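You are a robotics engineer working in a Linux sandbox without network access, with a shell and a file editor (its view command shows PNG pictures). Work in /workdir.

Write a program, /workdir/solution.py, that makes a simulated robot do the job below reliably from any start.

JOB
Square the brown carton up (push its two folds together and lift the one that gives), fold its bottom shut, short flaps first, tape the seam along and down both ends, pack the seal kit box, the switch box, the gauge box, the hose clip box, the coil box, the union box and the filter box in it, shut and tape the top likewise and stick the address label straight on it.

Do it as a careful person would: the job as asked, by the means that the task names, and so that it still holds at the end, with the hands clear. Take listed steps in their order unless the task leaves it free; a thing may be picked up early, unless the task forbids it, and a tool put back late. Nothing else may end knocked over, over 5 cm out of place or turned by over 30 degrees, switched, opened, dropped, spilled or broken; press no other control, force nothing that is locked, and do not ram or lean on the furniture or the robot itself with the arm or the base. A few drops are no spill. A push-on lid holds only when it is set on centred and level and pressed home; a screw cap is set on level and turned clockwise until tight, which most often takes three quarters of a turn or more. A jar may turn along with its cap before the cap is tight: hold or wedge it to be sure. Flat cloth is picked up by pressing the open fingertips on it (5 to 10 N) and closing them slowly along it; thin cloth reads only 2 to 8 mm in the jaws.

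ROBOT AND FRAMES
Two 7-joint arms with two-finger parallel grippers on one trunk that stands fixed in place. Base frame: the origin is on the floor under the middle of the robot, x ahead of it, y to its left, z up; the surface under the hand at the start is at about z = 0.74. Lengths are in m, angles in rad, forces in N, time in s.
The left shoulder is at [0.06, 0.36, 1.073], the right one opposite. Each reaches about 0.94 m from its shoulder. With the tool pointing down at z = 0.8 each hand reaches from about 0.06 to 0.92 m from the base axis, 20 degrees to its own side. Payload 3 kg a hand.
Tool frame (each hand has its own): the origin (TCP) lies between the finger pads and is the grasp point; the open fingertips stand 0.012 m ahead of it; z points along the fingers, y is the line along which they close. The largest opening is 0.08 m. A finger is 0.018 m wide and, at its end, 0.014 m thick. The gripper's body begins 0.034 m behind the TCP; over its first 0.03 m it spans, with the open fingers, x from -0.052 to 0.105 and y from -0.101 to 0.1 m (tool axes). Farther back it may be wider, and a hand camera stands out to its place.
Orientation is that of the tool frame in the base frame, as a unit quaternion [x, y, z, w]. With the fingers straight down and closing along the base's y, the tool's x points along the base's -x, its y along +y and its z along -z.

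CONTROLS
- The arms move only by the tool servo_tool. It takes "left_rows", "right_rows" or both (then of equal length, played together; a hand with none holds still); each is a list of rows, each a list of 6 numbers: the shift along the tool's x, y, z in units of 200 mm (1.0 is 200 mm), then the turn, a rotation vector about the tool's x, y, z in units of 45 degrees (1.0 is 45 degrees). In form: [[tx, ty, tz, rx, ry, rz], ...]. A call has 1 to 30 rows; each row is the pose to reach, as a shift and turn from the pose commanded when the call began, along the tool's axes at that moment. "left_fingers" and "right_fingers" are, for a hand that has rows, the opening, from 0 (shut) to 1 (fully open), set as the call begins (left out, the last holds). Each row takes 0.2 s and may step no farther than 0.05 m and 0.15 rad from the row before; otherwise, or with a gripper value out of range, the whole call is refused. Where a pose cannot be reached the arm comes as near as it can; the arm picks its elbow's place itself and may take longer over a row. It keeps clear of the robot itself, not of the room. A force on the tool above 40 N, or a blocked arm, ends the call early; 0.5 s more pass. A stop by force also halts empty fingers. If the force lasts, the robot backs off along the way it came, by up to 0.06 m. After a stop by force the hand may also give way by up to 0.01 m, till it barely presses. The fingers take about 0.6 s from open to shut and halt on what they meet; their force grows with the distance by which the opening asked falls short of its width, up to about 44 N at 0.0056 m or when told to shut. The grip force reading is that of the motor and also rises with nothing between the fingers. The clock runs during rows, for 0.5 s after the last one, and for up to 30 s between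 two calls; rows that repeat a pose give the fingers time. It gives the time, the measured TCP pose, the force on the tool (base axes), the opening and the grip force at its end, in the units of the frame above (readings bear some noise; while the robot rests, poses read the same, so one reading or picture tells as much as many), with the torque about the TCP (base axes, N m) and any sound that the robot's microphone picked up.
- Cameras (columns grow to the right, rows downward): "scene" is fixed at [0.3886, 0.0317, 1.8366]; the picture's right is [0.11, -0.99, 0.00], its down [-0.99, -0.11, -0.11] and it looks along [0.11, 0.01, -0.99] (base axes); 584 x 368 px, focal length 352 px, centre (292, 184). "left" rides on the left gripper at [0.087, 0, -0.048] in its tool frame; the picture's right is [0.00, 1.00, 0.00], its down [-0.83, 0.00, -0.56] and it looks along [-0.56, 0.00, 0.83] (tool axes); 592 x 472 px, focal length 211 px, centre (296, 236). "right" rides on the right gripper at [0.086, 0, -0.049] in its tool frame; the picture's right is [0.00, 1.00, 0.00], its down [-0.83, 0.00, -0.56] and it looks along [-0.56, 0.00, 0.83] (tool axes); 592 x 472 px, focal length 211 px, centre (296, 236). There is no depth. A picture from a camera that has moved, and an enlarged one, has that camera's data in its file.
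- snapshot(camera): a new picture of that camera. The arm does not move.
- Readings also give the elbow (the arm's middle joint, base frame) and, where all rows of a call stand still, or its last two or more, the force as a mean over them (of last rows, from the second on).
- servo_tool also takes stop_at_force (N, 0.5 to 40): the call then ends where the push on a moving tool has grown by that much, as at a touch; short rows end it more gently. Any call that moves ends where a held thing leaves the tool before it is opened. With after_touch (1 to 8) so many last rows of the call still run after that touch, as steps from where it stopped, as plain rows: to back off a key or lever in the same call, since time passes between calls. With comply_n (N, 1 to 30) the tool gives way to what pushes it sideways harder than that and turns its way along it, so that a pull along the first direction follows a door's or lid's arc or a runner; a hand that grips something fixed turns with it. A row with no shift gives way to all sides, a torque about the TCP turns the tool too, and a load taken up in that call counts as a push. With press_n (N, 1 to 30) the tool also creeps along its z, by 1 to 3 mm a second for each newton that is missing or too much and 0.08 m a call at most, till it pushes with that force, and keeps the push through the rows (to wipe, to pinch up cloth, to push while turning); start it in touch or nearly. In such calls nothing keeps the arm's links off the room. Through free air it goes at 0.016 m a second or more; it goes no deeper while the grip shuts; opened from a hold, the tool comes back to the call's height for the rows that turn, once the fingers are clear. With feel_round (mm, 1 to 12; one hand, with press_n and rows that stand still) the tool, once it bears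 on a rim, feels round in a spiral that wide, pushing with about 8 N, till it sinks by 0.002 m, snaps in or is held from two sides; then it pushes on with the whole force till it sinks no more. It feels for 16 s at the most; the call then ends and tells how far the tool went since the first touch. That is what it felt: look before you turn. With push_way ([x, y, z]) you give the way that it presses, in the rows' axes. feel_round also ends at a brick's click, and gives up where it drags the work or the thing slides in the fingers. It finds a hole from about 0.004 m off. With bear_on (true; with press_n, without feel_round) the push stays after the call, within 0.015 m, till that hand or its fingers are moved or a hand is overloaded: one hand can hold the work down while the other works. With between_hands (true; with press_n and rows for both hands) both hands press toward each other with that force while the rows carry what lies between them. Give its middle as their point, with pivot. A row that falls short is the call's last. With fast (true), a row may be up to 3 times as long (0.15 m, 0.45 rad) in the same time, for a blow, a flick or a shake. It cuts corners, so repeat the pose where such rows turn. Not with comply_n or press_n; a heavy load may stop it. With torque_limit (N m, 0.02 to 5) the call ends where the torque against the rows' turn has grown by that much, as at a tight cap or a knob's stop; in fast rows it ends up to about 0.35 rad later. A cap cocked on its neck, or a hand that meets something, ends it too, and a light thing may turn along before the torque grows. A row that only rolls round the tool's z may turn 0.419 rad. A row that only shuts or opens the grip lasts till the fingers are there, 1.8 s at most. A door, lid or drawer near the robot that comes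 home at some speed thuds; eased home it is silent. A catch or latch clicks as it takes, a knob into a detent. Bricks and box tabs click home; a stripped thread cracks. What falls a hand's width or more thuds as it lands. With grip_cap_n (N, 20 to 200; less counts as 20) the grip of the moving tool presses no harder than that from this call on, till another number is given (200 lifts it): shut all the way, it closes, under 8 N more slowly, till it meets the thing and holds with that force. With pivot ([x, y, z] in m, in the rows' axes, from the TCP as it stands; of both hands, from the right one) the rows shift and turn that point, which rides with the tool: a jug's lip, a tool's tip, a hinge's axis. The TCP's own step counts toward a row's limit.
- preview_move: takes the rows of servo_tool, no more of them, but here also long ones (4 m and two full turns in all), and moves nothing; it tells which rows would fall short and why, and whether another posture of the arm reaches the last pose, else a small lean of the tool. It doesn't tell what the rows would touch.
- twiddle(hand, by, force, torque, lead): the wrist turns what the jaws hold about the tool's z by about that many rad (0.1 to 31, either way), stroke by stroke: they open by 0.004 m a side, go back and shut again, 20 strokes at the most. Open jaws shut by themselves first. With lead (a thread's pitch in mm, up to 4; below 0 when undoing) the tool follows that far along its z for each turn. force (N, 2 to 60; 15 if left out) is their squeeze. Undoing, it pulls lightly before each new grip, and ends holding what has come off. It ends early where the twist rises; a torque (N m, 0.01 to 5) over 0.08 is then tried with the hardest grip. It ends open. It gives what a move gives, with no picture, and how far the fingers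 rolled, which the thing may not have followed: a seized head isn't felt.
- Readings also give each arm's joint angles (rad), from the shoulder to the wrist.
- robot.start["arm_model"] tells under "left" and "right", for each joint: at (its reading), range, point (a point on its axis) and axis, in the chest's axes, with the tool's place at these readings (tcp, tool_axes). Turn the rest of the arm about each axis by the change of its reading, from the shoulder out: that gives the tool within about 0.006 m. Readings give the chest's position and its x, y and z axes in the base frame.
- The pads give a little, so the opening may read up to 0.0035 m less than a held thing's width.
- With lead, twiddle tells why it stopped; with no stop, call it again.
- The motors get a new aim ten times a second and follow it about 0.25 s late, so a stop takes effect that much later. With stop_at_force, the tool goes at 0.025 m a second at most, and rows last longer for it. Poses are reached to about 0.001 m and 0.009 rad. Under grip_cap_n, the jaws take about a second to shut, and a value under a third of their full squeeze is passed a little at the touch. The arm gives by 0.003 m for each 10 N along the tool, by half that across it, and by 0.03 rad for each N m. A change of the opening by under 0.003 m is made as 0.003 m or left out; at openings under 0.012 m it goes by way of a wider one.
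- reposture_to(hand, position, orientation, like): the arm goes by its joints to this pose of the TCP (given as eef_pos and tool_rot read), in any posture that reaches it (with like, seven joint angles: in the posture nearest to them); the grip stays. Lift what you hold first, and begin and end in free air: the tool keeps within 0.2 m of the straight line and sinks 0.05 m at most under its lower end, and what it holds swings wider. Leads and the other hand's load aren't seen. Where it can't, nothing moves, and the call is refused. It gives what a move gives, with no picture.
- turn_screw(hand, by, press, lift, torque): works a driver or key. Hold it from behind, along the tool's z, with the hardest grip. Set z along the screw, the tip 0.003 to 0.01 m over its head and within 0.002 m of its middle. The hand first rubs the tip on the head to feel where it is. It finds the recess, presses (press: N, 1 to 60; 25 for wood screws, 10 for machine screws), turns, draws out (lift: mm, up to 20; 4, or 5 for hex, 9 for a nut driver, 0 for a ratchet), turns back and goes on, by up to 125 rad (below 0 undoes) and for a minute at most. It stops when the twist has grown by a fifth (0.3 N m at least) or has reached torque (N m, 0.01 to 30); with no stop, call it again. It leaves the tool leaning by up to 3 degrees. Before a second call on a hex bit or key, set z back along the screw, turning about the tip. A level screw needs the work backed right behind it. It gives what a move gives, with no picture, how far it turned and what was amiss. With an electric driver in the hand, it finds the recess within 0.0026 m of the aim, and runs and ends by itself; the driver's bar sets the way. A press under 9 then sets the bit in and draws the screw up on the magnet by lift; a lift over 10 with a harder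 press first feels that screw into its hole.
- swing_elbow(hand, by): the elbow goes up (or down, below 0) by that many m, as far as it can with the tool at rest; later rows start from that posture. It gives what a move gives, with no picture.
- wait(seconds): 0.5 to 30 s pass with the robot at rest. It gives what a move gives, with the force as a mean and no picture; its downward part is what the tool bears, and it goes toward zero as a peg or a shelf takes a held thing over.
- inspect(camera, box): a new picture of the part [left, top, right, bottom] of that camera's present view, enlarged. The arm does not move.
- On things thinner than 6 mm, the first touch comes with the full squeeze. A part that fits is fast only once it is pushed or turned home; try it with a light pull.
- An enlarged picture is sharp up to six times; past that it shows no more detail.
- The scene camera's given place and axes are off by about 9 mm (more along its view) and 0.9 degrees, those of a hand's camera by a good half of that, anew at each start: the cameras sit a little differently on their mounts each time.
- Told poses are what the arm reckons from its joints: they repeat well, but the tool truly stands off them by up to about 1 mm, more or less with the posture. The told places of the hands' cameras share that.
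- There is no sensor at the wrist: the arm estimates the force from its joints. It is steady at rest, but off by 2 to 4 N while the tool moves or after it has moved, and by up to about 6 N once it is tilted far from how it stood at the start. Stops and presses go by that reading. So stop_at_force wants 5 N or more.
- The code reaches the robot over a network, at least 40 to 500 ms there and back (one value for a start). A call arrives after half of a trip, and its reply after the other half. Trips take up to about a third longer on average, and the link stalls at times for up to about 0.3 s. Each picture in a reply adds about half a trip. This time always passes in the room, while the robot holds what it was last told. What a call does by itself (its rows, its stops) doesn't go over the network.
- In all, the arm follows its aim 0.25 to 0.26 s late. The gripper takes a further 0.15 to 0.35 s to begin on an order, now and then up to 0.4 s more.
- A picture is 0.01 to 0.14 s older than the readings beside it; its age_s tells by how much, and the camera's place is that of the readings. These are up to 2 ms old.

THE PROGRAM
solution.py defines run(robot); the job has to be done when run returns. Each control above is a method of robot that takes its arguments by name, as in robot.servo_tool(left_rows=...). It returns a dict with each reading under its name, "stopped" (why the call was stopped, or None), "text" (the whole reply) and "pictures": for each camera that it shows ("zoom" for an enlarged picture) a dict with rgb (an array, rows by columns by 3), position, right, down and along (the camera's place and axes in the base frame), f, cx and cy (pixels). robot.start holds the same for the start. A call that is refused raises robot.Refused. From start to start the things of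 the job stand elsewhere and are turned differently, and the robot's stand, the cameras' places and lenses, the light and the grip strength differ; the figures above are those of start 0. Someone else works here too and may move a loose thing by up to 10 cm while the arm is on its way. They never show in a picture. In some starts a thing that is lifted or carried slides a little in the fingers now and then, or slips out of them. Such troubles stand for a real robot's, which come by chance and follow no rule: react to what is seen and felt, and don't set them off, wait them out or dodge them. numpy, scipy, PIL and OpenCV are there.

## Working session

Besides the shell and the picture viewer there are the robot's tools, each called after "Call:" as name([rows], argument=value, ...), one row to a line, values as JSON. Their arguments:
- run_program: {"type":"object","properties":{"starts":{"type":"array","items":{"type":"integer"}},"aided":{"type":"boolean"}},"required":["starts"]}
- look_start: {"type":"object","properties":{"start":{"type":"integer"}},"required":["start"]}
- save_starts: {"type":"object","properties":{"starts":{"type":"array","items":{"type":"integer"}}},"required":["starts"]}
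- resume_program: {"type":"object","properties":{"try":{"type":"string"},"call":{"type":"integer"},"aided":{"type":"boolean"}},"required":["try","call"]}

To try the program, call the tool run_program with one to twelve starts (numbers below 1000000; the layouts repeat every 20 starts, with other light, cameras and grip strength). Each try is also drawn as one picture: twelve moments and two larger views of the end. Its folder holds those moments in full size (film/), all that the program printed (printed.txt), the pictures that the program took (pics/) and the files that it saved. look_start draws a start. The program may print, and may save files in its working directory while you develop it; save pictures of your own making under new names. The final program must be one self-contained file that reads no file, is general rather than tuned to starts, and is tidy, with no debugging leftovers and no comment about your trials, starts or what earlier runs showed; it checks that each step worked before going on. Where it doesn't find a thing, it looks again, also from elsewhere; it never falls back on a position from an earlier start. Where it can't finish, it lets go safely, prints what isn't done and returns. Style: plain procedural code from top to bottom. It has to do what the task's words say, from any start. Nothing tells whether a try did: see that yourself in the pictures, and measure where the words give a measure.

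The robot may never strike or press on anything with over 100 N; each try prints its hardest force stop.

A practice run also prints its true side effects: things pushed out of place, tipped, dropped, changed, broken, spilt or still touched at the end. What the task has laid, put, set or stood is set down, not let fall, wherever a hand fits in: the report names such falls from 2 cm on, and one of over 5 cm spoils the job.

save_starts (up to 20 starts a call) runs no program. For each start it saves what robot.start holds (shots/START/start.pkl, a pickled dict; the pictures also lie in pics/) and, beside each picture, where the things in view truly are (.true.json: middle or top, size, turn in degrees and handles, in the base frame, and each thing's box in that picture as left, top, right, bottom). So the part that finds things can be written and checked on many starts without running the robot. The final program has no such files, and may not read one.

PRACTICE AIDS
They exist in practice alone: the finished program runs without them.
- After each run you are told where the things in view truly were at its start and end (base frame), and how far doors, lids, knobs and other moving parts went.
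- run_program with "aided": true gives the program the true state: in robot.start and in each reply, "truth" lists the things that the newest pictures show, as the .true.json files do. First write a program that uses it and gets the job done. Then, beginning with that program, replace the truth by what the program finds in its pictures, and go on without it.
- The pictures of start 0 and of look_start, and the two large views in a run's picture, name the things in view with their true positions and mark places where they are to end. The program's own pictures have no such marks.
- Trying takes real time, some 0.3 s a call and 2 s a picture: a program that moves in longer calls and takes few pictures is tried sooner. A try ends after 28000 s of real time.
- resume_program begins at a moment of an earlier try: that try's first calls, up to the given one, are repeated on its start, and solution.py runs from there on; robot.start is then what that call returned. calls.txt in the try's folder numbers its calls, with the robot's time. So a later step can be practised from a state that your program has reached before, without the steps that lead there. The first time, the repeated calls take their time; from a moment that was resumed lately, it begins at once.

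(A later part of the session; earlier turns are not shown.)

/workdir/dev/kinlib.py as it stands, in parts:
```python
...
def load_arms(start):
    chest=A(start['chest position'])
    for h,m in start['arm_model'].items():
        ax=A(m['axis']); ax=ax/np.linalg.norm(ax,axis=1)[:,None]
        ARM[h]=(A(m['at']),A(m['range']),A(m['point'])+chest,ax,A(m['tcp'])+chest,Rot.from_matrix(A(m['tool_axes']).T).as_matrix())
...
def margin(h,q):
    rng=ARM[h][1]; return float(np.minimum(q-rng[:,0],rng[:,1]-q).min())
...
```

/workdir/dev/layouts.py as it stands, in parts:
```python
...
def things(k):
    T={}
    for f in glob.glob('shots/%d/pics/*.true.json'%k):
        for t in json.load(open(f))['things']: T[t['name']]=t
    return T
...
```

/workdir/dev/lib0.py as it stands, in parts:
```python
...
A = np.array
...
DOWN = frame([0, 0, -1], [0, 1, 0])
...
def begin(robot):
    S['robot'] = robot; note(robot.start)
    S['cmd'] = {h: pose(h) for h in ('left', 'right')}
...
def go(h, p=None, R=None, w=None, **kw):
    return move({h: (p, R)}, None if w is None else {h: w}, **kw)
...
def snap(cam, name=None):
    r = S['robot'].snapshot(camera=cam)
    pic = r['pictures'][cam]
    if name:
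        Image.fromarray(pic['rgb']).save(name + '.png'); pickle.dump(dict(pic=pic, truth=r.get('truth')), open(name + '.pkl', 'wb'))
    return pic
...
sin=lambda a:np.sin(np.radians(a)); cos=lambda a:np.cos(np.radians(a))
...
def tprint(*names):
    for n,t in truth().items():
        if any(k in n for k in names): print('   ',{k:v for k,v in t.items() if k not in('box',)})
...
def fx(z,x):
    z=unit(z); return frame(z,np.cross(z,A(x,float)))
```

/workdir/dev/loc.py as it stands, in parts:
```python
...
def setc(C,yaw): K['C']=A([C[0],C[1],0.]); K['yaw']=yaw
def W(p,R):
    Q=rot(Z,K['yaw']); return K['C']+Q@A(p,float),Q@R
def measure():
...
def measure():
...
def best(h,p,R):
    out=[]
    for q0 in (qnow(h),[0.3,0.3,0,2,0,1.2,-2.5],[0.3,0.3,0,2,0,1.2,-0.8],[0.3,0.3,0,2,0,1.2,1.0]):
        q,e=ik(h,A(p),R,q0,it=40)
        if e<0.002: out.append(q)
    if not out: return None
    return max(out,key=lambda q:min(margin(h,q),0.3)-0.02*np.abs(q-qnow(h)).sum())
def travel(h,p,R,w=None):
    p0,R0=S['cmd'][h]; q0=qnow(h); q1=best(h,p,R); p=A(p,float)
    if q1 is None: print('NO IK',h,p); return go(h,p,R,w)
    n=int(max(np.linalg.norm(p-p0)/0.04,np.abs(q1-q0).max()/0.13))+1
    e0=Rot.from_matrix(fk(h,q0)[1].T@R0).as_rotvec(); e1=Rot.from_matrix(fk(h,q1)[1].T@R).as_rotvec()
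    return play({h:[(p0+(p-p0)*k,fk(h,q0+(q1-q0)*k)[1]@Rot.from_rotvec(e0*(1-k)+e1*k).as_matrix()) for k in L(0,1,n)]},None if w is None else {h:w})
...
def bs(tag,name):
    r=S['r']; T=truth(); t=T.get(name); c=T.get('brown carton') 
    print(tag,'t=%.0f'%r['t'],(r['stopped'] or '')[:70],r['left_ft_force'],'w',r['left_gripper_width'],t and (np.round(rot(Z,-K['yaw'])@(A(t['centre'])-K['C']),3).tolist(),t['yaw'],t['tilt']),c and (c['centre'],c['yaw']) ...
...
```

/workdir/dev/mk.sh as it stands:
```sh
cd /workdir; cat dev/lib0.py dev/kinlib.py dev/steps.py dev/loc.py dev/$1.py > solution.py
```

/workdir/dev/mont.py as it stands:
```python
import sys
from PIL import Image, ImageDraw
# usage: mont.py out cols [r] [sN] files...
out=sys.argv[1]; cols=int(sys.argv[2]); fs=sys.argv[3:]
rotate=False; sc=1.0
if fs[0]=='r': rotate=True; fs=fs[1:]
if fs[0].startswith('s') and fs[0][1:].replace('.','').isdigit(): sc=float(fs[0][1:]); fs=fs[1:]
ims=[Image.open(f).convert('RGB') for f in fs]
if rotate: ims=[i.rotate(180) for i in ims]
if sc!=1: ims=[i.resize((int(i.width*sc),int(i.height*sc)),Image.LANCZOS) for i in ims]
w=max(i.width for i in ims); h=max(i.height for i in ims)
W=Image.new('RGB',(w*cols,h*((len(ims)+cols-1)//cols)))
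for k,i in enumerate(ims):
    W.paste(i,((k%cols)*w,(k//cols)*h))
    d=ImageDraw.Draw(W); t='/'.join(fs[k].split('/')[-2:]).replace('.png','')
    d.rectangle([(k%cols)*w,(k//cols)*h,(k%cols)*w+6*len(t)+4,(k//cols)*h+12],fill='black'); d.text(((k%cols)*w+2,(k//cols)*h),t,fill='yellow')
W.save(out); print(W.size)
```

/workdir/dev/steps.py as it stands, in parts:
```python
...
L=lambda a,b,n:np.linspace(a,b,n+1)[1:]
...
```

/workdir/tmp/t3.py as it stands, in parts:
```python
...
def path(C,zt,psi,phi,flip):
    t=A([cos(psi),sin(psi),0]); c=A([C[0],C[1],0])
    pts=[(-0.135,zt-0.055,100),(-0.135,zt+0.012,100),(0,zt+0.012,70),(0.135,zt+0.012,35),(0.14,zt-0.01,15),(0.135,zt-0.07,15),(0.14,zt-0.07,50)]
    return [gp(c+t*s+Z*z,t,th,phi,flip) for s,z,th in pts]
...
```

```bash
cd /workdir; cat runs/051_start15/printed.txt | cut -c1-220; python3 dev/mont.py /tmp/m.png 3 runs/051_start15/k[1-6].png
```

```text
   carton [ 0.531  -0.1605  0.792 ] -1.0 {'back wall': [-0.0035, 0.0865, 0.792], 'right wall': [-0.122, -0.0006, 0.792], 'front wall': [0.0035, -0.0865, 0.792]}
shut t=462  [0.2, 3.1, -1.7] w 0.05 ([-0.096, 0.427, 0.752], -68.0, 0) ([0.533, -0.247, 0.792], 179.0)
lift t=464  [0.0, 2.8, -0.7] w 0.05 ([-0.097, 0.427, 0.782], -68.0, 0) ([0.533, -0.247, 0.792], 179.0)
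over t=475  [-0.5, 1.2, -2.1] w 0.05 ([-0.002, 0.034, 0.988], 89.0, 5) ([0.533, -0.247, 0.792], 179.0)
in t=478  [-0.4, 2.6, -1.2] w 0.05 ([-0.001, 0.034, 0.818], 89.0, 5) ([0.533, -0.247, 0.792], 179.0)
  off left stopped in row 5 (left hand): the arm was blocked (forearm on something out [-0.0026 -0.0057  0.0167] 0.023
  off left stopped in row 4 (left hand): the arm was blocked (forearm on something out [-0.0018 -0.0074  0.0283] 0.036
low t=482 stopped in row 4 (left hand): the arm was blocked (forearm on somethin [0.0, 4.5, -0.6] w 0.05 ([0.024, 0.027, 0.786], 88.0, 12) ([0.532, -0.249, 0.793], 179.0)
open t=484  [0.6, 3.0, 0.1] w 0.064 ([0.024, 0.027, 0.758], 87.0, 5) ([0.533, -0.249, 0.792], 179.0)
behind t=490  [0.7, 3.0, -1.3] w 0.0 ([0.024, 0.027, 0.758], 87.0, 5) ([0.533, -0.248, 0.793], 179.0)
  off left stopped in row 3 (left hand): the arm was blocked (forearm on something out [-0.0007 -0.0048  0.0073] 0.011
push1 t=493 stopped in row 3 (left hand): the arm was blocked (forearm on somethin [0.1, 3.0, -2.8] w 0.0 ([0.053, 0.027, 0.759], 89.0, 0) ([0.544, -0.249, 0.793], 179.0)
push2 t=497  [-0.6, 2.1, -1.6] w 0.08 ([0.094, 0.028, 0.759], 88.0, 0) ([0.544, -0.249, 0.792], 179.0)
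out t=500  [0.3, 1.8, -1.5] w 0.08 ([0.094, 0.028, 0.759], 88.0, 0) ([0.544, -0.249, 0.792], 179.0)
shut t=521  [0.2, 1.6, -1.2] w 0.0412 ([0.127, 0.449, 0.754], -169.0, 0) ([0.544, -0.249, 0.792], 179.0)
lift t=522  [-0.9, 1.5, -2.0] w 0.0412 ([0.127, 0.449, 0.784], -169.0, 0) ([0.544, -0.249, 0.792], 179.0)
over t=537  [0.5, 2.5, -2.5] w 0.0412 ([-0.001, 0.037, 0.988], -91.0, 0) ([0.544, -0.249, 0.792], 179.0)
in t=540  [1.5, 2.8, -1.4] w 0.0412 ([-0.001, 0.037, 0.818], -91.0, 0) ([0.544, -0.249, 0.792], 179.0)
low t=544  [0.3, 2.3, -0.5] w 0.0412 ([-0.026, 0.037, 0.763], -91.0, 10) ([0.54, -0.249, 0.792], 180.0)
open t=545  [0.3, 2.3, 0.1] w 0.0544 ([-0.027, 0.04, 0.76], -91.0, 8) ([0.54, -0.249, 0.792], 180.0)
  off left stopped in row 4 (left hand): the arm was blocked (forearm on something out [ 0.     -0.0054  0.0222] 0.016
behind t=552 stopped in row 4 (left hand): the arm was blocked (forearm on somethin [1.2, 3.1, 0.2] w 0.0 ([-0.027, 0.047, 0.76], -91.0, 8) ([0.54, -0.249, 0.793], 179.0)
push1 t=555  [1.5, 0.5, -1.3] w 0.0 ([-0.044, 0.042, 0.761], -92.0, 0) ([0.533, -0.253, 0.794], -180.0)
push2 t=560  [0.5, 2.3, -1.0] w 0.08 ([-0.086, 0.039, 0.761], -94.0, 0) ([0.533, -0.253, 0.793], -180.0)
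out t=563  [0.0, 1.7, -1.0] w 0.08 ([-0.088, 0.041, 0.761], -93.0, 0) ([0.533, -0.251, 0.792], -179.0)
shut t=579  [2.0, 1.2, 0.0] w 0.0544 ([-0.007, 0.366, 0.758], 104.0, 0) ([0.533, -0.251, 0.792], -179.0)
lift t=580  [0.5, 3.3, -1.9] w 0.0544 ([-0.007, 0.365, 0.788], 104.0, 0) ([0.533, -0.251, 0.792], -179.0)
over t=585  [-1.1, 2.0, -1.5] w 0.0544 ([0.001, -0.042, 0.983], 89.0, 0) ([0.533, -0.251, 0.792], -179.0)
in t=588  [-0.4, 1.0, -0.9] w 0.0544 ([0.001, -0.042, 0.813], 89.0, 0) ([0.533, -0.25, 0.793], -179.0)
  off left stopped in row 4 (left hand): the arm was blocked (forearm on something out [ 0.0048 -0.002   0.0132] 0.018
low t=591 stopped in row 4 (left hand): the arm was blocked (forearm on somethin [0.8, 1.4, -2.4] w 0.0544 ([0.03, -0.046, 0.782], 90.0, 10) ([0.533, -0.249, 0.792], -179.0)
open t=593  [0.8, 1.5, -1.4] w 0.0664 ([0.032, -0.049, 0.764], 92.0, 6) ([0.533, -0.25, 0.792], -179.0)
behind t=599  [1.1, 3.0, -2.5] w 0.0 ([0.032, -0.051, 0.764], 93.0, 6) ([0.533, -0.249, 0.792], -179.0)
push1 t=602  [-0.9, 3.1, -0.4] w 0.0 ([0.06, -0.051, 0.765], 84.0, 0) ([0.542, -0.248, 0.792], -178.0)
push2 t=607  [0.4, 2.7, 0.2] w 0.0728 ([0.098, -0.051, 0.765], 84.0, 0) ([0.542, -0.249, 0.792], -178.0)
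out t=610  [0.5, 3.3, -1.5] w 0.0728 ([0.098, -0.051, 0.765], 84.0, 0) ([0.542, -0.249, 0.792], -178.0)
shut t=618  [0.2, 1.3, -1.2] w 0.0476 ([0.188, 0.272, 0.755], -52.0, 0) ([0.542, -0.249, 0.792], -178.0)
lift t=619  [-0.6, 1.8, -2.2] w 0.0476 ([0.188, 0.271, 0.785], -52.0, 0) ([0.542, -0.249, 0.792], -178.0)
over t=624  [0.5, 1.1, -3.4] w 0.0476 ([-0.0, -0.035, 0.987], -91.0, 0) ([0.542, -0.249, 0.792], -178.0)
in t=626  [0.9, 1.5, -1.6] w 0.0476 ([-0.0, -0.036, 0.817], -91.0, 0) ([0.542, -0.249, 0.792], -178.0)
low t=630  [1.8, 2.1, -0.4] w 0.0476 ([-0.025, -0.035, 0.764], -91.0, 10) ([0.539, -0.249, 0.792], -178.0)
open t=632  [1.7, 2.3, 0.3] w 0.0604 ([-0.026, -0.031, 0.761], -91.0, 6) ([0.539, -0.249, 0.792], -178.0)
  off left stopped in row 5 (left hand): the arm was blocked (forearm on something out [ 0.005  -0.0022  0.0194] 0.02
behind t=638 stopped in row 5 (left hand): the arm was blocked (forearm on somethin [-1.3, 2.5, -0.6] w 0.0 ([-0.028, -0.019, 0.761], -100.0, 6) ([0.539, -0.249, 0.792], -178.0)
push1 t=641  [3.2, 2.4, 7.0] w 0.0 ([-0.049, -0.013, 0.762], -100.0, 0) ([0.536, -0.248, 0.792], -178.0)
push2 t=646  [-2.2, 3.3, 0.9] w 0.0768 ([-0.083, -0.004, 0.763], -122.0, 0) ([0.512, -0.239, 0.792], 178.0)
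out t=649  [0.2, 1.3, -2.0] w 0.0796 ([-0.06, -0.001, 0.762], -157.0, 0) ([0.503, -0.236, 0.792], 162.0)
shut t=658  [-1.4, 2.8, -0.8] w 0.0456 ([0.206, 0.369, 0.76], 144.0, 0) ([0.503, -0.236, 0.792], 162.0)
lift t=659  [-1.2, 1.1, -2.4] w 0.0456 ([0.206, 0.368, 0.79], 144.0, 0) ([0.503, -0.236, 0.792], 162.0)
  off left stopped in row 5 (left hand): the held thing left the tool; the commanded p [1.053e-01 1.714e-01 1.000e-04] 2.072
over t=662 stopped in row 5 (left hand): the held thing left the tool; the comman [0.5, 2.1, -2.2] w 0.0272 ([0.191, 0.345, 0.76], 126.0, 0) ([0.503, -0.236, 0.792], 162.0)
in t=671  [0.9, 3.4, -1.2] w 0.0 ([0.191, 0.345, 0.76], 126.0, 0) ([0.503, -0.236, 0.792], 162.0)
low t=674  [2.0, 1.5, -0.2] w 0.0 ([0.191, 0.345, 0.76], 126.0, 0) ([0.5, -0.241, 0.792], 160.0)
open t=676  [2.1, 1.9, -1.4] w 0.0584 ([0.191, 0.345, 0.76], 126.0, 0) ([0.5, -0.241, 0.792], 160.0)
behind t=682  [-0.1, 2.2, -2.1] w 0.0 ([0.191, 0.345, 0.76], 126.0, 0) ([0.5, -0.241, 0.792], 160.0)
push1 t=686  [2.7, 3.2, -0.3] w 0.0 ([0.191, 0.345, 0.76], 126.0, 0) ([0.5, -0.242, 0.792], 160.0)
push2 t=690  [1.3, 2.5, -0.3] w 0.01 ([0.191, 0.345, 0.76], 126.0, 0) ([0.499, -0.243, 0.792], 160.0)
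out t=693  [1.0, 2.7, -0.9] w 0.01 ([0.191, 0.345, 0.76], 126.0, 0) ([0.499, -0.243, 0.792], 160.0)
shut t=701  [-1.1, 2.4, 0.4] w 0.0396 ([-0.002, 0.273, 0.753], -128.0, 0) ([0.499, -0.243, 0.792], 160.0)
lift t=702  [-0.2, 1.2, -2.5] w 0.0396 ([-0.002, 0.273, 0.782], -128.0, 0) ([0.499, -0.243, 0.792], 160.0)
over t=711  [-0.1, 2.4, -3.7] w 0.0396 ([-0.0, -0.037, 0.988], 89.0, 0) ([0.499, -0.243, 0.792], 160.0)
in t=714  [1.2, 2.5, -3.0] w 0.0396 ([-0.0, -0.037, 0.817], 89.0, 3) ([0.499, -0.243, 0.792], 160.0)
  off left  [ 0.0036 -0.004   0.0171] 0.021
low t=717  [3.3, -0.6, 21.8] w 0.0396 ([0.004, -0.04, 0.772], 89.0, 3) ([0.497, -0.242, 0.792], 160.0)
open t=719  [-0.1, 2.5, -0.5] w 0.0516 ([0.003, -0.039, 0.759], 89.0, 5) ([0.497, -0.242, 0.792], 160.0)
  off left  [-0.0043  0.0031 -0.0176] 0.015
out t=722  [0.9, 3.6, -2.3] w 0.0516 ([0.003, -0.039, 0.759], 89.0, 5) ([0.497, -0.242, 0.792], 160.0)
shut t=732  [0.9, 2.0, 0.4] w 0.0412 ([0.203, 0.18, 0.759], 18.0, 1) ([0.497, -0.242, 0.792], 160.0)
lift t=734  [1.0, 2.9, -3.2] w 0.0412 ([0.203, 0.18, 0.789], 18.0, 1) ([0.497, -0.242, 0.792], 160.0)
over t=738  [-0.4, 1.8, -1.6] w 0.0412 ([0.013, 0.033, 0.982], 89.0, 1) ([0.497, -0.242, 0.792], 160.0)
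in t=741  [0.2, 2.2, -0.9] w 0.0412 ([0.013, 0.033, 0.812], 89.0, 1) ([0.497, -0.242, 0.792], 160.0)
low t=744  [-0.2, -0.8, 0.0] w 0.0412 ([0.013, 0.034, 0.763], 89.0, 1) ([0.498, -0.242, 0.793], 160.0)
open t=746  [-0.6, -1.1, -1.4] w 0.054 ([0.013, 0.034, 0.763], 89.0, 0) ([0.497, -0.242, 0.792], 160.0)
out t=748  [1.0, 1.2, -1.5] w 0.054 ([0.013, 0.034, 0.763], 89.0, 0) ([0.498, -0.242, 0.792], 160.0)
   carton [ 0.525  -0.1595  0.7925] -20.0 {'back wall': [-0.0028, 0.0868, 0.793], 'right wall': [-0.1217, 0.0009, 0.792], 'front wall': [0.0028, -0.0868, 0.792]}
    {'name': 'seal kit box', 'centre': [0.619, -0.162, 0.759], 'size': [0.09, 0.052, 0.024], 'yaw': 70.0, 'tilt': 0, 'foot_top_z': [0.747, 0.772]}
    {'name': 'switch box', 'centre': [0.457, -0.086, 0.761], 'size': [0.072, 0.042, 0.028], 'yaw': -120.0, 'tilt': 0, 'foot_top_z': [0.747, 0.775]}
    {'name': 'gauge box', 'centre': [0.582, -0.238, 0.765], 'size': [0.055, 0.055, 0.036], 'yaw': 63.0, 'tilt': 0, 'foot_top_z': [0.747, 0.783]}
    {'name': 'hose clip box', 'centre': [0.463, -0.162, 0.762], 'size': [0.06, 0.048, 0.03], 'yaw': -151.0, 'tilt': 0, 'foot_top_z': [0.747, 0.777]}
    {'name': 'coil box', 'centre': [0.728, 0.181, 0.76], 'size': [0.052, 0.046, 0.04], 'yaw': 126.0, 'tilt': 0, 'foot_top_z': [0.74, 0.78]}
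    {'name': 'union box', 'centre': [0.533, -0.2, 0.759], 'size': [0.058, 0.04, 0.026], 'yaw': 89.0, 'tilt': 5, 'foot_top_z': [0.743, 0.774]}
    {'name': 'filter box', 'centre': [0.545, -0.127, 0.763], 'size': [0.042, 0.042, 0.038], 'yaw': 89.0, 'tilt': 0, 'foot_top_z': [0.744, 0.782]}
(1776, 944)
```

```bash
cd /workdir
cat >> dev/loc.py <<'E'
BOXES=[('seal kit box',.090,.052,.024,1,1,.033,.062),('switch box',.042,.072,.028,1,-1,.030,.044),('gauge box',.055,.055,.036,-1,1,.040,.06),
 ('hose clip box',.048,.060,.030,-1,-1,.032,.055),('coil box',.052,.046,.040,1,0,.036,0),('union box',.058,.040,.026,-1,0,.036,0),('filter box',.042,.042,.038,1,0,.034,0)]
def pack(box,pos,yaw):
    name,l,w,ht,lane,end,c,far=box; h='left'
    if l<w: yaw+=90
    pos=A([pos[0],pos[1],0.74+ht])
    cands=[]
    for a in (yaw,yaw+180):
        R=fx([0,0,-1],[cos(a),sin(a),0]); p=pos+R[:,0]*(c-0.0265); q=best(h,p,R)
        if q is not None: cands.append((R[0,0]-min(margin(h,q),0.3)*5,p,R))
    _,p,R=min(cands,key=lambda x:x[0])
    travel(h,[p[0],p[1],1.02],R,min(0.08,w+0.016)); go(h,p+[0,0,0.03]); go(h,p,step=0.008)
    go(h,w=0); bs('shut',name)
    go(h,p+[0,0,0.03],step=0.015); bs('lift',name); go(h,[p[0],p[1],1.0])
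    def H(x,z): return W([x,lane*0.0265,z],fx([0,0,-1],[0,-lane,0]))
    travel(h,*H(0,1.0)); bs('over',name)
    zf=max(0.773,0.747+ht+0.001)
    go(h,*H(0,0.95)); go(h,*H(0,0.83),step=0.02); bs('in',name)
    x=end*0.013
    go(h,*H(x,zf+0.012),step=0.015); go(h,*H(x,zf),step=0.004); bs('low',name)
    go(h,w=min(0.08,w+0.01)); bs('open',name)
    if end:
        rear=0.013-w/2
        go(h,*H(x,zf+0.022),step=0.015); go(h,*H(-x,zf+0.022),w=0.012); go(h)
        top=0.7435+ht+0.012
        go(h,*H(-x,top+0.004),step=0.006);  go(h,*H(-x,top-0.001),step=0.002); bs('press',name)
        go(h,*H(x,top+0.001),step=0.004); bs('drag1',name)
        need=far-rear-0.026
        for k in L(0,1,3): go(h,*H(x,top+0.001+0.001*k),w=min(0.08,0.012+2*need*k)); bs('drag2',name)
    go(h,*H(x,0.81),step=0.02); go(h,*H(0,0.83)); go(h,*H(0,1.0)); bs('out',name)
E
cat > dev/p16.py <<'E'
def run(robot):
    begin(robot); load_arms(robot.start)
    setc((0.531,-0.16),0); measure()
    travel('right',[0.45,-0.45,1.1],DOWN)
    at=[(0.443,0.269,-68),(0.666,0.285,-169),(0.53,0.206,104),(0.724,0.108,-52),(0.743,0.205,144),(0.534,0.112,-128),(0.737,0.017,18)]
    for k,(b,a) in enumerate(list(zip(BOXES,at))[:4]):
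        pack(b,a[:2],a[2]); snap('left','k%d'%k); measure()
    tprint('box')
E
sh dev/mk.sh p16; python3 - <<'E'
import sys; sys.path.insert(0,'/workdir/dev')
from layouts import things
print([things(k)['seal kit box']['foot_top_z'] for k in range(20)])
E
```

```text
[[0.74, 0.764], [0.74, 0.764], [0.74, 0.764], [0.74, 0.764], [0.74, 0.764], [0.74, 0.764], [0.74, 0.764], [0.74, 0.764], [0.74, 0.764], [0.74, 0.764], [0.74, 0.764], [0.74, 0.764], [0.74, 0.764], [0.74, 0.764], [0.74, 0.764], [0.74, 0.764], [0.74, 0.764], [0.74, 0.764], [0.74, 0.764], [0.74, 0.764]]
```

Call:
resume_program(try="050_start15", call=182, aided=true)

```text
start 15: the program ran to its end; ended at 635 s after 110 calls; force stops 3, the hardest at 43 N; side effects: none; picture: runs/052_start15/film.png
truly, at the start (base frame, m): brown carton middle [0.56, -0.115, 0.742], turned -90.0 degrees; seal kit box middle [0.443, 0.269, 0.752], turned -68.0 degrees; brown carton inside top [0.515, -0.115, 0.828], turned -90.0 degrees; switch box middle [0.666, 0.285, 0.754], turned -169.0 degrees; gauge box middle [0.53, 0.206, 0.758], turned 104.0 degrees; hose clip box middle [0.724, 0.108, 0.755], turned -52.0 degrees; coil box middle [0.743, 0.205, 0.76], turned 144.0 degrees; union box middle [0.534, 0.112, 0.753], turned -128.0 degrees; filter box middle [0.737, 0.017, 0.759], turned 18.0 degrees; address label middle [0.79, -0.4, 0.815], turned -90.0 degrees; brown carton back wall middle [0.56, -0.285, 0.752], turned to 178.0 degrees (shut 90.0, open 0.0); brown carton back bottom flap middle [0.466, -0.285, 0.752], turned to 0.0 degrees (shut 90.0, open 0.0); brown carton back top flap middle [0.654, -0.285, 0.752], turned to 0.0 degrees (shut 90.0, open 0.0); brown carton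 front bottom flap middle [0.466, -0.115, 0.742], turned to 0.0 degrees (shut 90.0, open 0.0); brown carton left wall middle [0.56, -0.08, 0.749], turned to 2.0 degrees (shut 90.0, open 0.0); brown carton left bottom flap middle [0.47, -0.08, 0.749], turned to 0.0 degrees (shut 90.0, open 0.0)
truly, at the end (base frame, m): brown carton middle [0.575, -0.251, 0.792], turned 179.0 degrees; seal kit box middle [0.643, -0.132, 0.759], turned 128.0 degrees; switch box middle [0.561, -0.134, 0.78], turned -91.0 degrees; gauge box middle [0.635, -0.213, 0.765], turned 81.0 degrees; hose clip box middle [0.555, -0.201, 0.773], turned -95.0 degrees; coil box middle [0.743, 0.205, 0.76], turned 144.0 degrees; address label middle [0.79, -0.4, 0.815], turned -90.0 degrees; brown carton front top flap middle [0.574, -0.252, 0.886], turned to -1.0 degrees (shut 90.0, open 0.0); brown carton back top flap middle [0.572, -0.077, 0.886], turned to -0.3 degrees (shut 90.0, open 0.0); brown carton right top flap middle [0.45, -0.162, 0.882], turned to -1.5 degrees (shut 90.0, open 0.0); brown carton left top flap middle [0.695, -0.166, 0.882], turned to 0.4 degrees (shut 90.0, open 0.0); brown carton back wall middle [0.572, -0.077, 0.793], turned to 92.2 degrees (shut 90.0, open 0.0); brown carton right wall middle [0.451, -0.161, 0.792], turned to 87.8 degrees (shut 90.0, open 0.0); brown carton left wall middle [0.695, -0.166, 0.792], turned to 87.8 degrees (shut 90.0, open 0.0); brown carton front bottom flap middle [0.575, -0.207, 0.742], turned to 89.9 degrees (shut 90.0, open 0.0); brown carton right bottom flap middle [0.494, -0.161, 0.746], turned to 89.7 degrees (shut 90.0, open 0.0)
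truly, parts that move: brown carton back wall turns from 90 (shut) to 0 (open) degrees: 178 at the start, 92.2 to 178 on the way, 92.2 at the end; brown carton back bottom flap turns from 90 (shut) to 0 (open) degrees: 0 at the start, 0 to 90 on the way, 90 at the end; brown carton back top flap turns from 90 (shut) to 0 (open) degrees: 0 at the start, -0.3 to 0.5 on the way, -0.3 at the end; brown carton front bottom flap turns from 90 (shut) to 0 (open) degrees: 0 at the start, 0 to 90.1 on the way, 89.9 at the end; brown carton left wall turns from 90 (shut) to 0 (open) degrees: 2 at the start, 2 to 87.8 on the way, 87.8 at the end; brown carton left bottom flap turns from 90 (shut) to 0 (open) degrees: 0 at the start, 0 to 89.9 on the way, 89.7 at the end; brown carton front top flap turns from 90 (shut) to 0 (open) degrees: 1 at the start, -1.1 to 1 on the way, -1 at the end; brown carton right top flap turns from 90 (shut) to 0 (open) degrees: 0 at the start, -1.8 to 0 on the way, -1.5 at the end
[0.001, -0.031, 0.816], 179.0, 1) ([0.571, -0.248, 0.792], 179.0)
  off left  [ 0.005  -0.0017  0.0163] 0.041
  off left stopped in row 6 (left hand): the force on the tool passed its limit at 43  [ 0.0033 -0.0031  0.0226] 0.037
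low t=619 stopped in row 6 (left hand): the force on the tool passed its limit a [-0.2, 2.7, -1.4] w 0.0612 ([-0.009, -0.035, 0.792], 180.0, 10) ([0.572, -0.249, 0.792], 179.0)
open t=621  [0.1, 2.6, -1.4] w 0.0704 ([-0.013, -0.036, 0.776], 179.0, 49) ([0.572, -0.249, 0.792], 179.0)
  off left  [ 0.0015 -0.0017  0.0192] 0.011
press t=627  [-6.4, 8.9, 31.8] w 0.0348 ([0.005, -0.037, 0.777], 179.0, 63) ([0.587, -0.249, 0.792], 180.0)
  off left stopped in row 5 (left hand): the force on the tool passed its limit at 42  [ 0.0265 -0.0031  0.0214] 0.027
drag1 t=628 stopped in row 5 (left hand): the force on the tool passed its limit a [2.0, 1.4, 7.3] w 0.0312 ([0.009, -0.038, 0.776], -180.0, 78) ([0.587, -0.249, 0.792], 180.0)
  off left stopped in row 1 (left hand): the force on the tool passed its limit at 40  [ 0.0124 -0.0029  0.0181] 0.03
drag2 t=629 stopped in row 1 (left hand): the force on the tool passed its limit a [-0.6, 1.3, -1.4] w 0.032 ([-0.001, -0.04, 0.774], 179.0, 89) ([0.583, -0.25, 0.792], 179.0)
drag2 t=630  [2.4, 2.0, 0.2] w 0.0736 ([-0.012, -0.04, 0.773], -74.0, 90) ([0.577, -0.25, 0.792], 179.0)
drag2 t=631  [2.6, 2.4, -0.3] w 0.0796 ([-0.012, -0.04, 0.773], -77.0, 90) ([0.577, -0.25, 0.792], 179.0)
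out t=635  [0.9, 1.7, -2.3] w 0.0796 ([-0.014, -0.04, 0.773], -95.0, 90) ([0.575, -0.251, 0.792], 179.0)
   carton [ 0.5732 -0.1638  0.7922] -1.0 {'back wall': [-0.0028, 0.0867, 0.793], 'right wall': [-0.1223, 0.0006, 0.792], 'left wall': [0.1218, -0.0001, 0.792], 'front wall': [0.0033, -0.0872, 0.792]}
    {'name': 'seal kit box', 'centre': [0.643, -0.132, 0.759], 'size': [0.09, 0.052, 0.024], 'yaw': 128.0, 'tilt': 0, 'foot_top_z': [0.747, 0.771]}
    {'name': 'switch box', 'centre': [0.561, -0.134, 0.78], 'size': [0.072, 0.042, 0.028], 'yaw': -91.0, 'tilt': 90, 'foot_top_z': [0.744, 0.816]}
    {'name': 'gauge box', 'centre': [0.635, -0.213, 0.765], 'size': [0.055, 0.055, 0.036], 'yaw': 81.0, 'tilt': 0, 'foot_top_z': [0.747, 0.783]}
    {'name': 'hose clip box', 'centre': [0.555, -0.201, 0.773], 'size': [0.06, 0.048, 0.03], 'yaw': -95.0, 'tilt': 90, 'foot_top_z': [0.743, 0.803]}
    {'name': 'coil box', 'centre': [0.743, 0.205, 0.76], 'size': [0.052, 0.046, 0.04], 'yaw': 144.0, 'tilt': 0, 'foot_top_z': [0.74, 0.78]}
```

```bash
cd /workdir; cat runs/052_start15/printed.txt | cut -c1-220; python3 dev/mont.py /tmp/m.png 2 runs/052_start15/k[0-3].png
```

```text
   carton [ 0.531  -0.1605  0.792 ] -1.0 {'back wall': [-0.0035, 0.0865, 0.792], 'right wall': [-0.122, -0.0006, 0.792], 'front wall': [0.0035, -0.0865, 0.792]}
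shut t=462  [0.2, 2.7, -1.4] w 0.05 ([-0.096, 0.428, 0.752], -68.0, 0) ([0.533, -0.247, 0.792], 179.0)
lift t=463  [0.0, 2.5, -1.0] w 0.05 ([-0.096, 0.427, 0.781], -68.0, 0) ([0.533, -0.247, 0.792], 179.0)
over t=474  [-0.5, 2.5, -1.7] w 0.05 ([-0.001, 0.032, 0.989], 90.0, 1) ([0.533, -0.247, 0.792], 179.0)
in t=477  [0.9, 3.1, -1.6] w 0.05 ([-0.002, 0.032, 0.819], 90.0, 0) ([0.533, -0.247, 0.792], 179.0)
low t=480  [-1.2, 2.6, -1.1] w 0.05 ([0.012, 0.032, 0.762], 90.0, 0) ([0.533, -0.247, 0.792], 179.0)
open t=481  [-1.2, 2.6, -0.6] w 0.062 ([0.011, 0.032, 0.758], 89.0, 4) ([0.533, -0.247, 0.792], 179.0)
press t=486  [-0.4, 4.8, 5.7] w 0.0124 ([0.011, 0.032, 0.757], 89.0, 4) ([0.533, -0.247, 0.792], 179.0)
drag1 t=488  [-1.0, 2.4, 3.4] w 0.012 ([0.034, 0.032, 0.758], 90.0, 5) ([0.546, -0.248, 0.792], 179.0)
drag2 t=489  [0.2, 1.8, 1.8] w 0.044 ([0.05, 0.032, 0.758], 91.0, 5) ([0.559, -0.247, 0.792], 179.0)
drag2 t=490  [-0.4, 2.6, 3.5] w 0.0772 ([0.06, 0.033, 0.758], 91.0, 5) ([0.564, -0.247, 0.792], 178.0)
drag2 t=492  [1.5, 2.9, 1.6] w 0.08 ([0.06, 0.032, 0.759], 91.0, 1) ([0.564, -0.247, 0.792], 178.0)
out t=496  [-1.0, 2.7, -2.0] w 0.08 ([0.046, 0.032, 0.758], 92.0, 6) ([0.553, -0.246, 0.792], 179.0)
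   carton [ 0.551  -0.1595  0.792 ] -1.0 {'back wall': [-0.0035, 0.0865, 0.792], 'right wall': [-0.122, -0.0006, 0.792], 'left wall': [0.122, 0.0006, 0.792], 'front wall': [0.0035, -0.0865, 0.792]}
shut t=509  [-0.8, 1.5, -1.6] w 0.0712 ([0.106, 0.446, 0.754], -169.0, 0) ([0.553, -0.246, 0.792], 179.0)
lift t=510  [-0.2, 1.6, -2.2] w 0.0712 ([0.106, 0.445, 0.784], -169.0, 0) ([0.553, -0.246, 0.792], 179.0)
over t=522  [0.1, 1.4, -1.7] w 0.0712 ([-0.001, 0.029, 0.982], -1.0, 5) ([0.553, -0.246, 0.792], 179.0)
in t=525  [1.3, 2.7, -1.7] w 0.0712 ([-0.002, 0.029, 0.812], -1.0, 5) ([0.553, -0.246, 0.792], 179.0)
  off left  [-0.0009 -0.0036  0.0184] 0.034
low t=527  [-7.7, 5.0, 32.5] w 0.0716 ([-0.013, 0.026, 0.779], -1.0, 6) ([0.553, -0.246, 0.792], 179.0)
open t=530  [0.5, 2.5, -1.6] w 0.08 ([-0.017, 0.026, 0.775], 0.0, 24) ([0.553, -0.247, 0.792], 179.0)
press t=535  [-7.9, 10.7, 35.9] w 0.0276 ([0.014, 0.029, 0.779], -10.0, 90) ([0.574, -0.248, 0.792], 179.0)
drag1 t=537  [10.4, 2.4, 25.1] w 0.0276 ([-0.005, 0.028, 0.779], 161.0, 90) ([0.556, -0.247, 0.792], 179.0)
drag2 t=539  [7.3, 5.7, 22.7] w 0.0396 ([-0.006, 0.028, 0.779], -169.0, 90) ([0.556, -0.247, 0.792], 179.0)
drag2 t=541  [5.8, 4.0, 21.9] w 0.0664 ([-0.006, 0.028, 0.779], 156.0, 90) ([0.556, -0.247, 0.793], 179.0)
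drag2 t=543  [4.3, 5.5, 22.8] w 0.0796 ([-0.006, 0.028, 0.779], -37.0, 90) ([0.556, -0.247, 0.793], 179.0)
  off left  [ 0.      0.0034 -0.0172] 0.032
out t=548  [-0.6, 2.7, -2.9] w 0.0796 ([-0.009, 0.029, 0.779], -88.0, 90) ([0.556, -0.247, 0.793], 179.0)
   carton [ 0.555  -0.16    0.7928] -1.0 {'back wall': [-0.0025, 0.087, 0.792], 'right wall': [-0.122, 0.0009, 0.793], 'left wall': [0.122, -0.0009, 0.793], 'front wall': [0.0025, -0.087, 0.793]}
shut t=562  [0.1, 2.8, -1.0] w 0.0544 ([-0.032, 0.365, 0.758], 104.0, 0) ([0.556, -0.247, 0.793], 179.0)
lift t=564  [-0.1, 1.8, -1.9] w 0.0544 ([-0.031, 0.365, 0.789], 104.0, 0) ([0.556, -0.247, 0.793], 179.0)
over t=570  [2.5, 2.0, -3.1] w 0.0544 ([0.002, -0.039, 0.983], 89.0, 0) ([0.556, -0.247, 0.793], 179.0)
in t=573  [0.7, 2.7, -2.5] w 0.0544 ([-0.0, -0.04, 0.813], 89.0, 0) ([0.556, -0.247, 0.793], 179.0)
low t=576  [1.6, 3.2, -0.2] w 0.0544 ([0.014, -0.04, 0.767], 89.0, 0) ([0.556, -0.247, 0.793], 179.0)
open t=577  [1.6, 3.0, 0.7] w 0.0644 ([0.013, -0.04, 0.763], 89.0, 4) ([0.556, -0.247, 0.792], 179.0)
press t=583  [-2.9, 5.9, 5.6] w 0.0116 ([0.013, -0.04, 0.763], 89.0, 4) ([0.556, -0.247, 0.792], 179.0)
drag1 t=585  [-4.5, 4.0, 4.4] w 0.0116 ([0.034, -0.041, 0.764], 89.0, 5) ([0.566, -0.247, 0.792], 179.0)
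drag2 t=586  [-2.2, 2.6, 4.0] w 0.0436 ([0.04, -0.042, 0.764], 90.0, 3) ([0.569, -0.248, 0.792], 179.0)
drag2 t=588  [-1.6, 2.7, 4.0] w 0.0768 ([0.055, -0.043, 0.765], 89.0, 0) ([0.571, -0.249, 0.792], 179.0)
drag2 t=590  [-1.4, 1.2, 3.2] w 0.0796 ([0.055, -0.043, 0.765], 89.0, 0) ([0.572, -0.249, 0.792], 179.0)
out t=594  [-0.2, 0.9, -2.8] w 0.0796 ([0.055, -0.042, 0.765], 89.0, 0) ([0.571, -0.248, 0.792], 179.0)
   carton [ 0.5698 -0.1615  0.7922] -1.0 {'right wall': [-0.1218, -0.0006, 0.792], 'back wall': [-0.0033, 0.0865, 0.793], 'left wall': [0.1223, 0.0006, 0.792], 'front wall': [0.0028, -0.0865, 0.792]}
shut t=605  [0.0, 2.3, 0.9] w 0.0596 ([0.15, 0.272, 0.755], -52.0, 0) ([0.571, -0.248, 0.792], 179.0)
lift t=606  [0.4, 0.9, -2.3] w 0.0596 ([0.149, 0.272, 0.785], -52.0, 0) ([0.571, -0.248, 0.792], 179.0)
over t=614  [0.2, 0.9, -1.5] w 0.0596 ([-0.0, -0.033, 0.986], 179.0, 0) ([0.571, -0.248, 0.792], 179.0)
in t=616  [-0.1, 3.6, -2.9] w 0.0596 ([0.001, -0.031, 0.816], 179.0, 1) ([0.571, -0.248, 0.792], 179.0)
  off left  [ 0.005  -0.0017  0.0163] 0.041
  off left stopped in row 6 (left hand): the force on the tool passed its limit at 43  [ 0.0033 -0.0031  0.0226] 0.037
low t=619 stopped in row 6 (left hand): the force on the tool passed its limit a [-0.2, 2.7, -1.4] w 0.0612 ([-0.009, -0.035, 0.792], 180.0, 10) ([0.572, -0.249, 0.792], 179.0)
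open t=621  [0.1, 2.6, -1.4] w 0.0704 ([-0.013, -0.036, 0.776], 179.0, 49) ([0.572, -0.249, 0.792], 179.0)
  off left  [ 0.0015 -0.0017  0.0192] 0.011
press t=627  [-6.4, 8.9, 31.8] w 0.0348 ([0.005, -0.037, 0.777], 179.0, 63) ([0.587, -0.249, 0.792], 180.0)
  off left stopped in row 5 (left hand): the force on the tool passed its limit at 42  [ 0.0265 -0.0031  0.0214] 0.027
drag1 t=628 stopped in row 5 (left hand): the force on the tool passed its limit a [2.0, 1.4, 7.3] w 0.0312 ([0.009, -0.038, 0.776], -180.0, 78) ([0.587, -0.249, 0.792], 180.0)
  off left stopped in row 1 (left hand): the force on the tool passed its limit at 40  [ 0.0124 -0.0029  0.0181] 0.03
drag2 t=629 stopped in row 1 (left hand): the force on the tool passed its limit a [-0.6, 1.3, -1.4] w 0.032 ([-0.001, -0.04, 0.774], 179.0, 89) ([0.583, -0.25, 0.792], 179.0)
drag2 t=630  [2.4, 2.0, 0.2] w 0.0736 ([-0.012, -0.04, 0.773], -74.0, 90) ([0.577, -0.25, 0.792], 179.0)
drag2 t=631  [2.6, 2.4, -0.3] w 0.0796 ([-0.012, -0.04, 0.773], -77.0, 90) ([0.577, -0.25, 0.792], 179.0)
out t=635  [0.9, 1.7, -2.3] w 0.0796 ([-0.014, -0.04, 0.773], -95.0, 90) ([0.575, -0.251, 0.792], 179.0)
   carton [ 0.5732 -0.1638  0.7922] -1.0 {'back wall': [-0.0028, 0.0867, 0.793], 'right wall': [-0.1223, 0.0006, 0.792], 'left wall': [0.1218, -0.0001, 0.792], 'front wall': [0.0033, -0.0872, 0.792]}
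    {'name': 'seal kit box', 'centre': [0.643, -0.132, 0.759], 'size': [0.09, 0.052, 0.024], 'yaw': 128.0, 'tilt': 0, 'foot_top_z': [0.747, 0.771]}
    {'name': 'switch box', 'centre': [0.561, -0.134, 0.78], 'size': [0.072, 0.042, 0.028], 'yaw': -91.0, 'tilt': 90, 'foot_top_z': [0.744, 0.816]}
    {'name': 'gauge box', 'centre': [0.635, -0.213, 0.765], 'size': [0.055, 0.055, 0.036], 'yaw': 81.0, 'tilt': 0, 'foot_top_z': [0.747, 0.783]}
    {'name': 'hose clip box', 'centre': [0.555, -0.201, 0.773], 'size': [0.06, 0.048, 0.03], 'yaw': -95.0, 'tilt': 90, 'foot_top_z': [0.743, 0.803]}
    {'name': 'coil box', 'centre': [0.743, 0.205, 0.76], 'size': [0.052, 0.046, 0.04], 'yaw': 144.0, 'tilt': 0, 'foot_top_z': [0.74, 0.78]}
(1184, 944)
```

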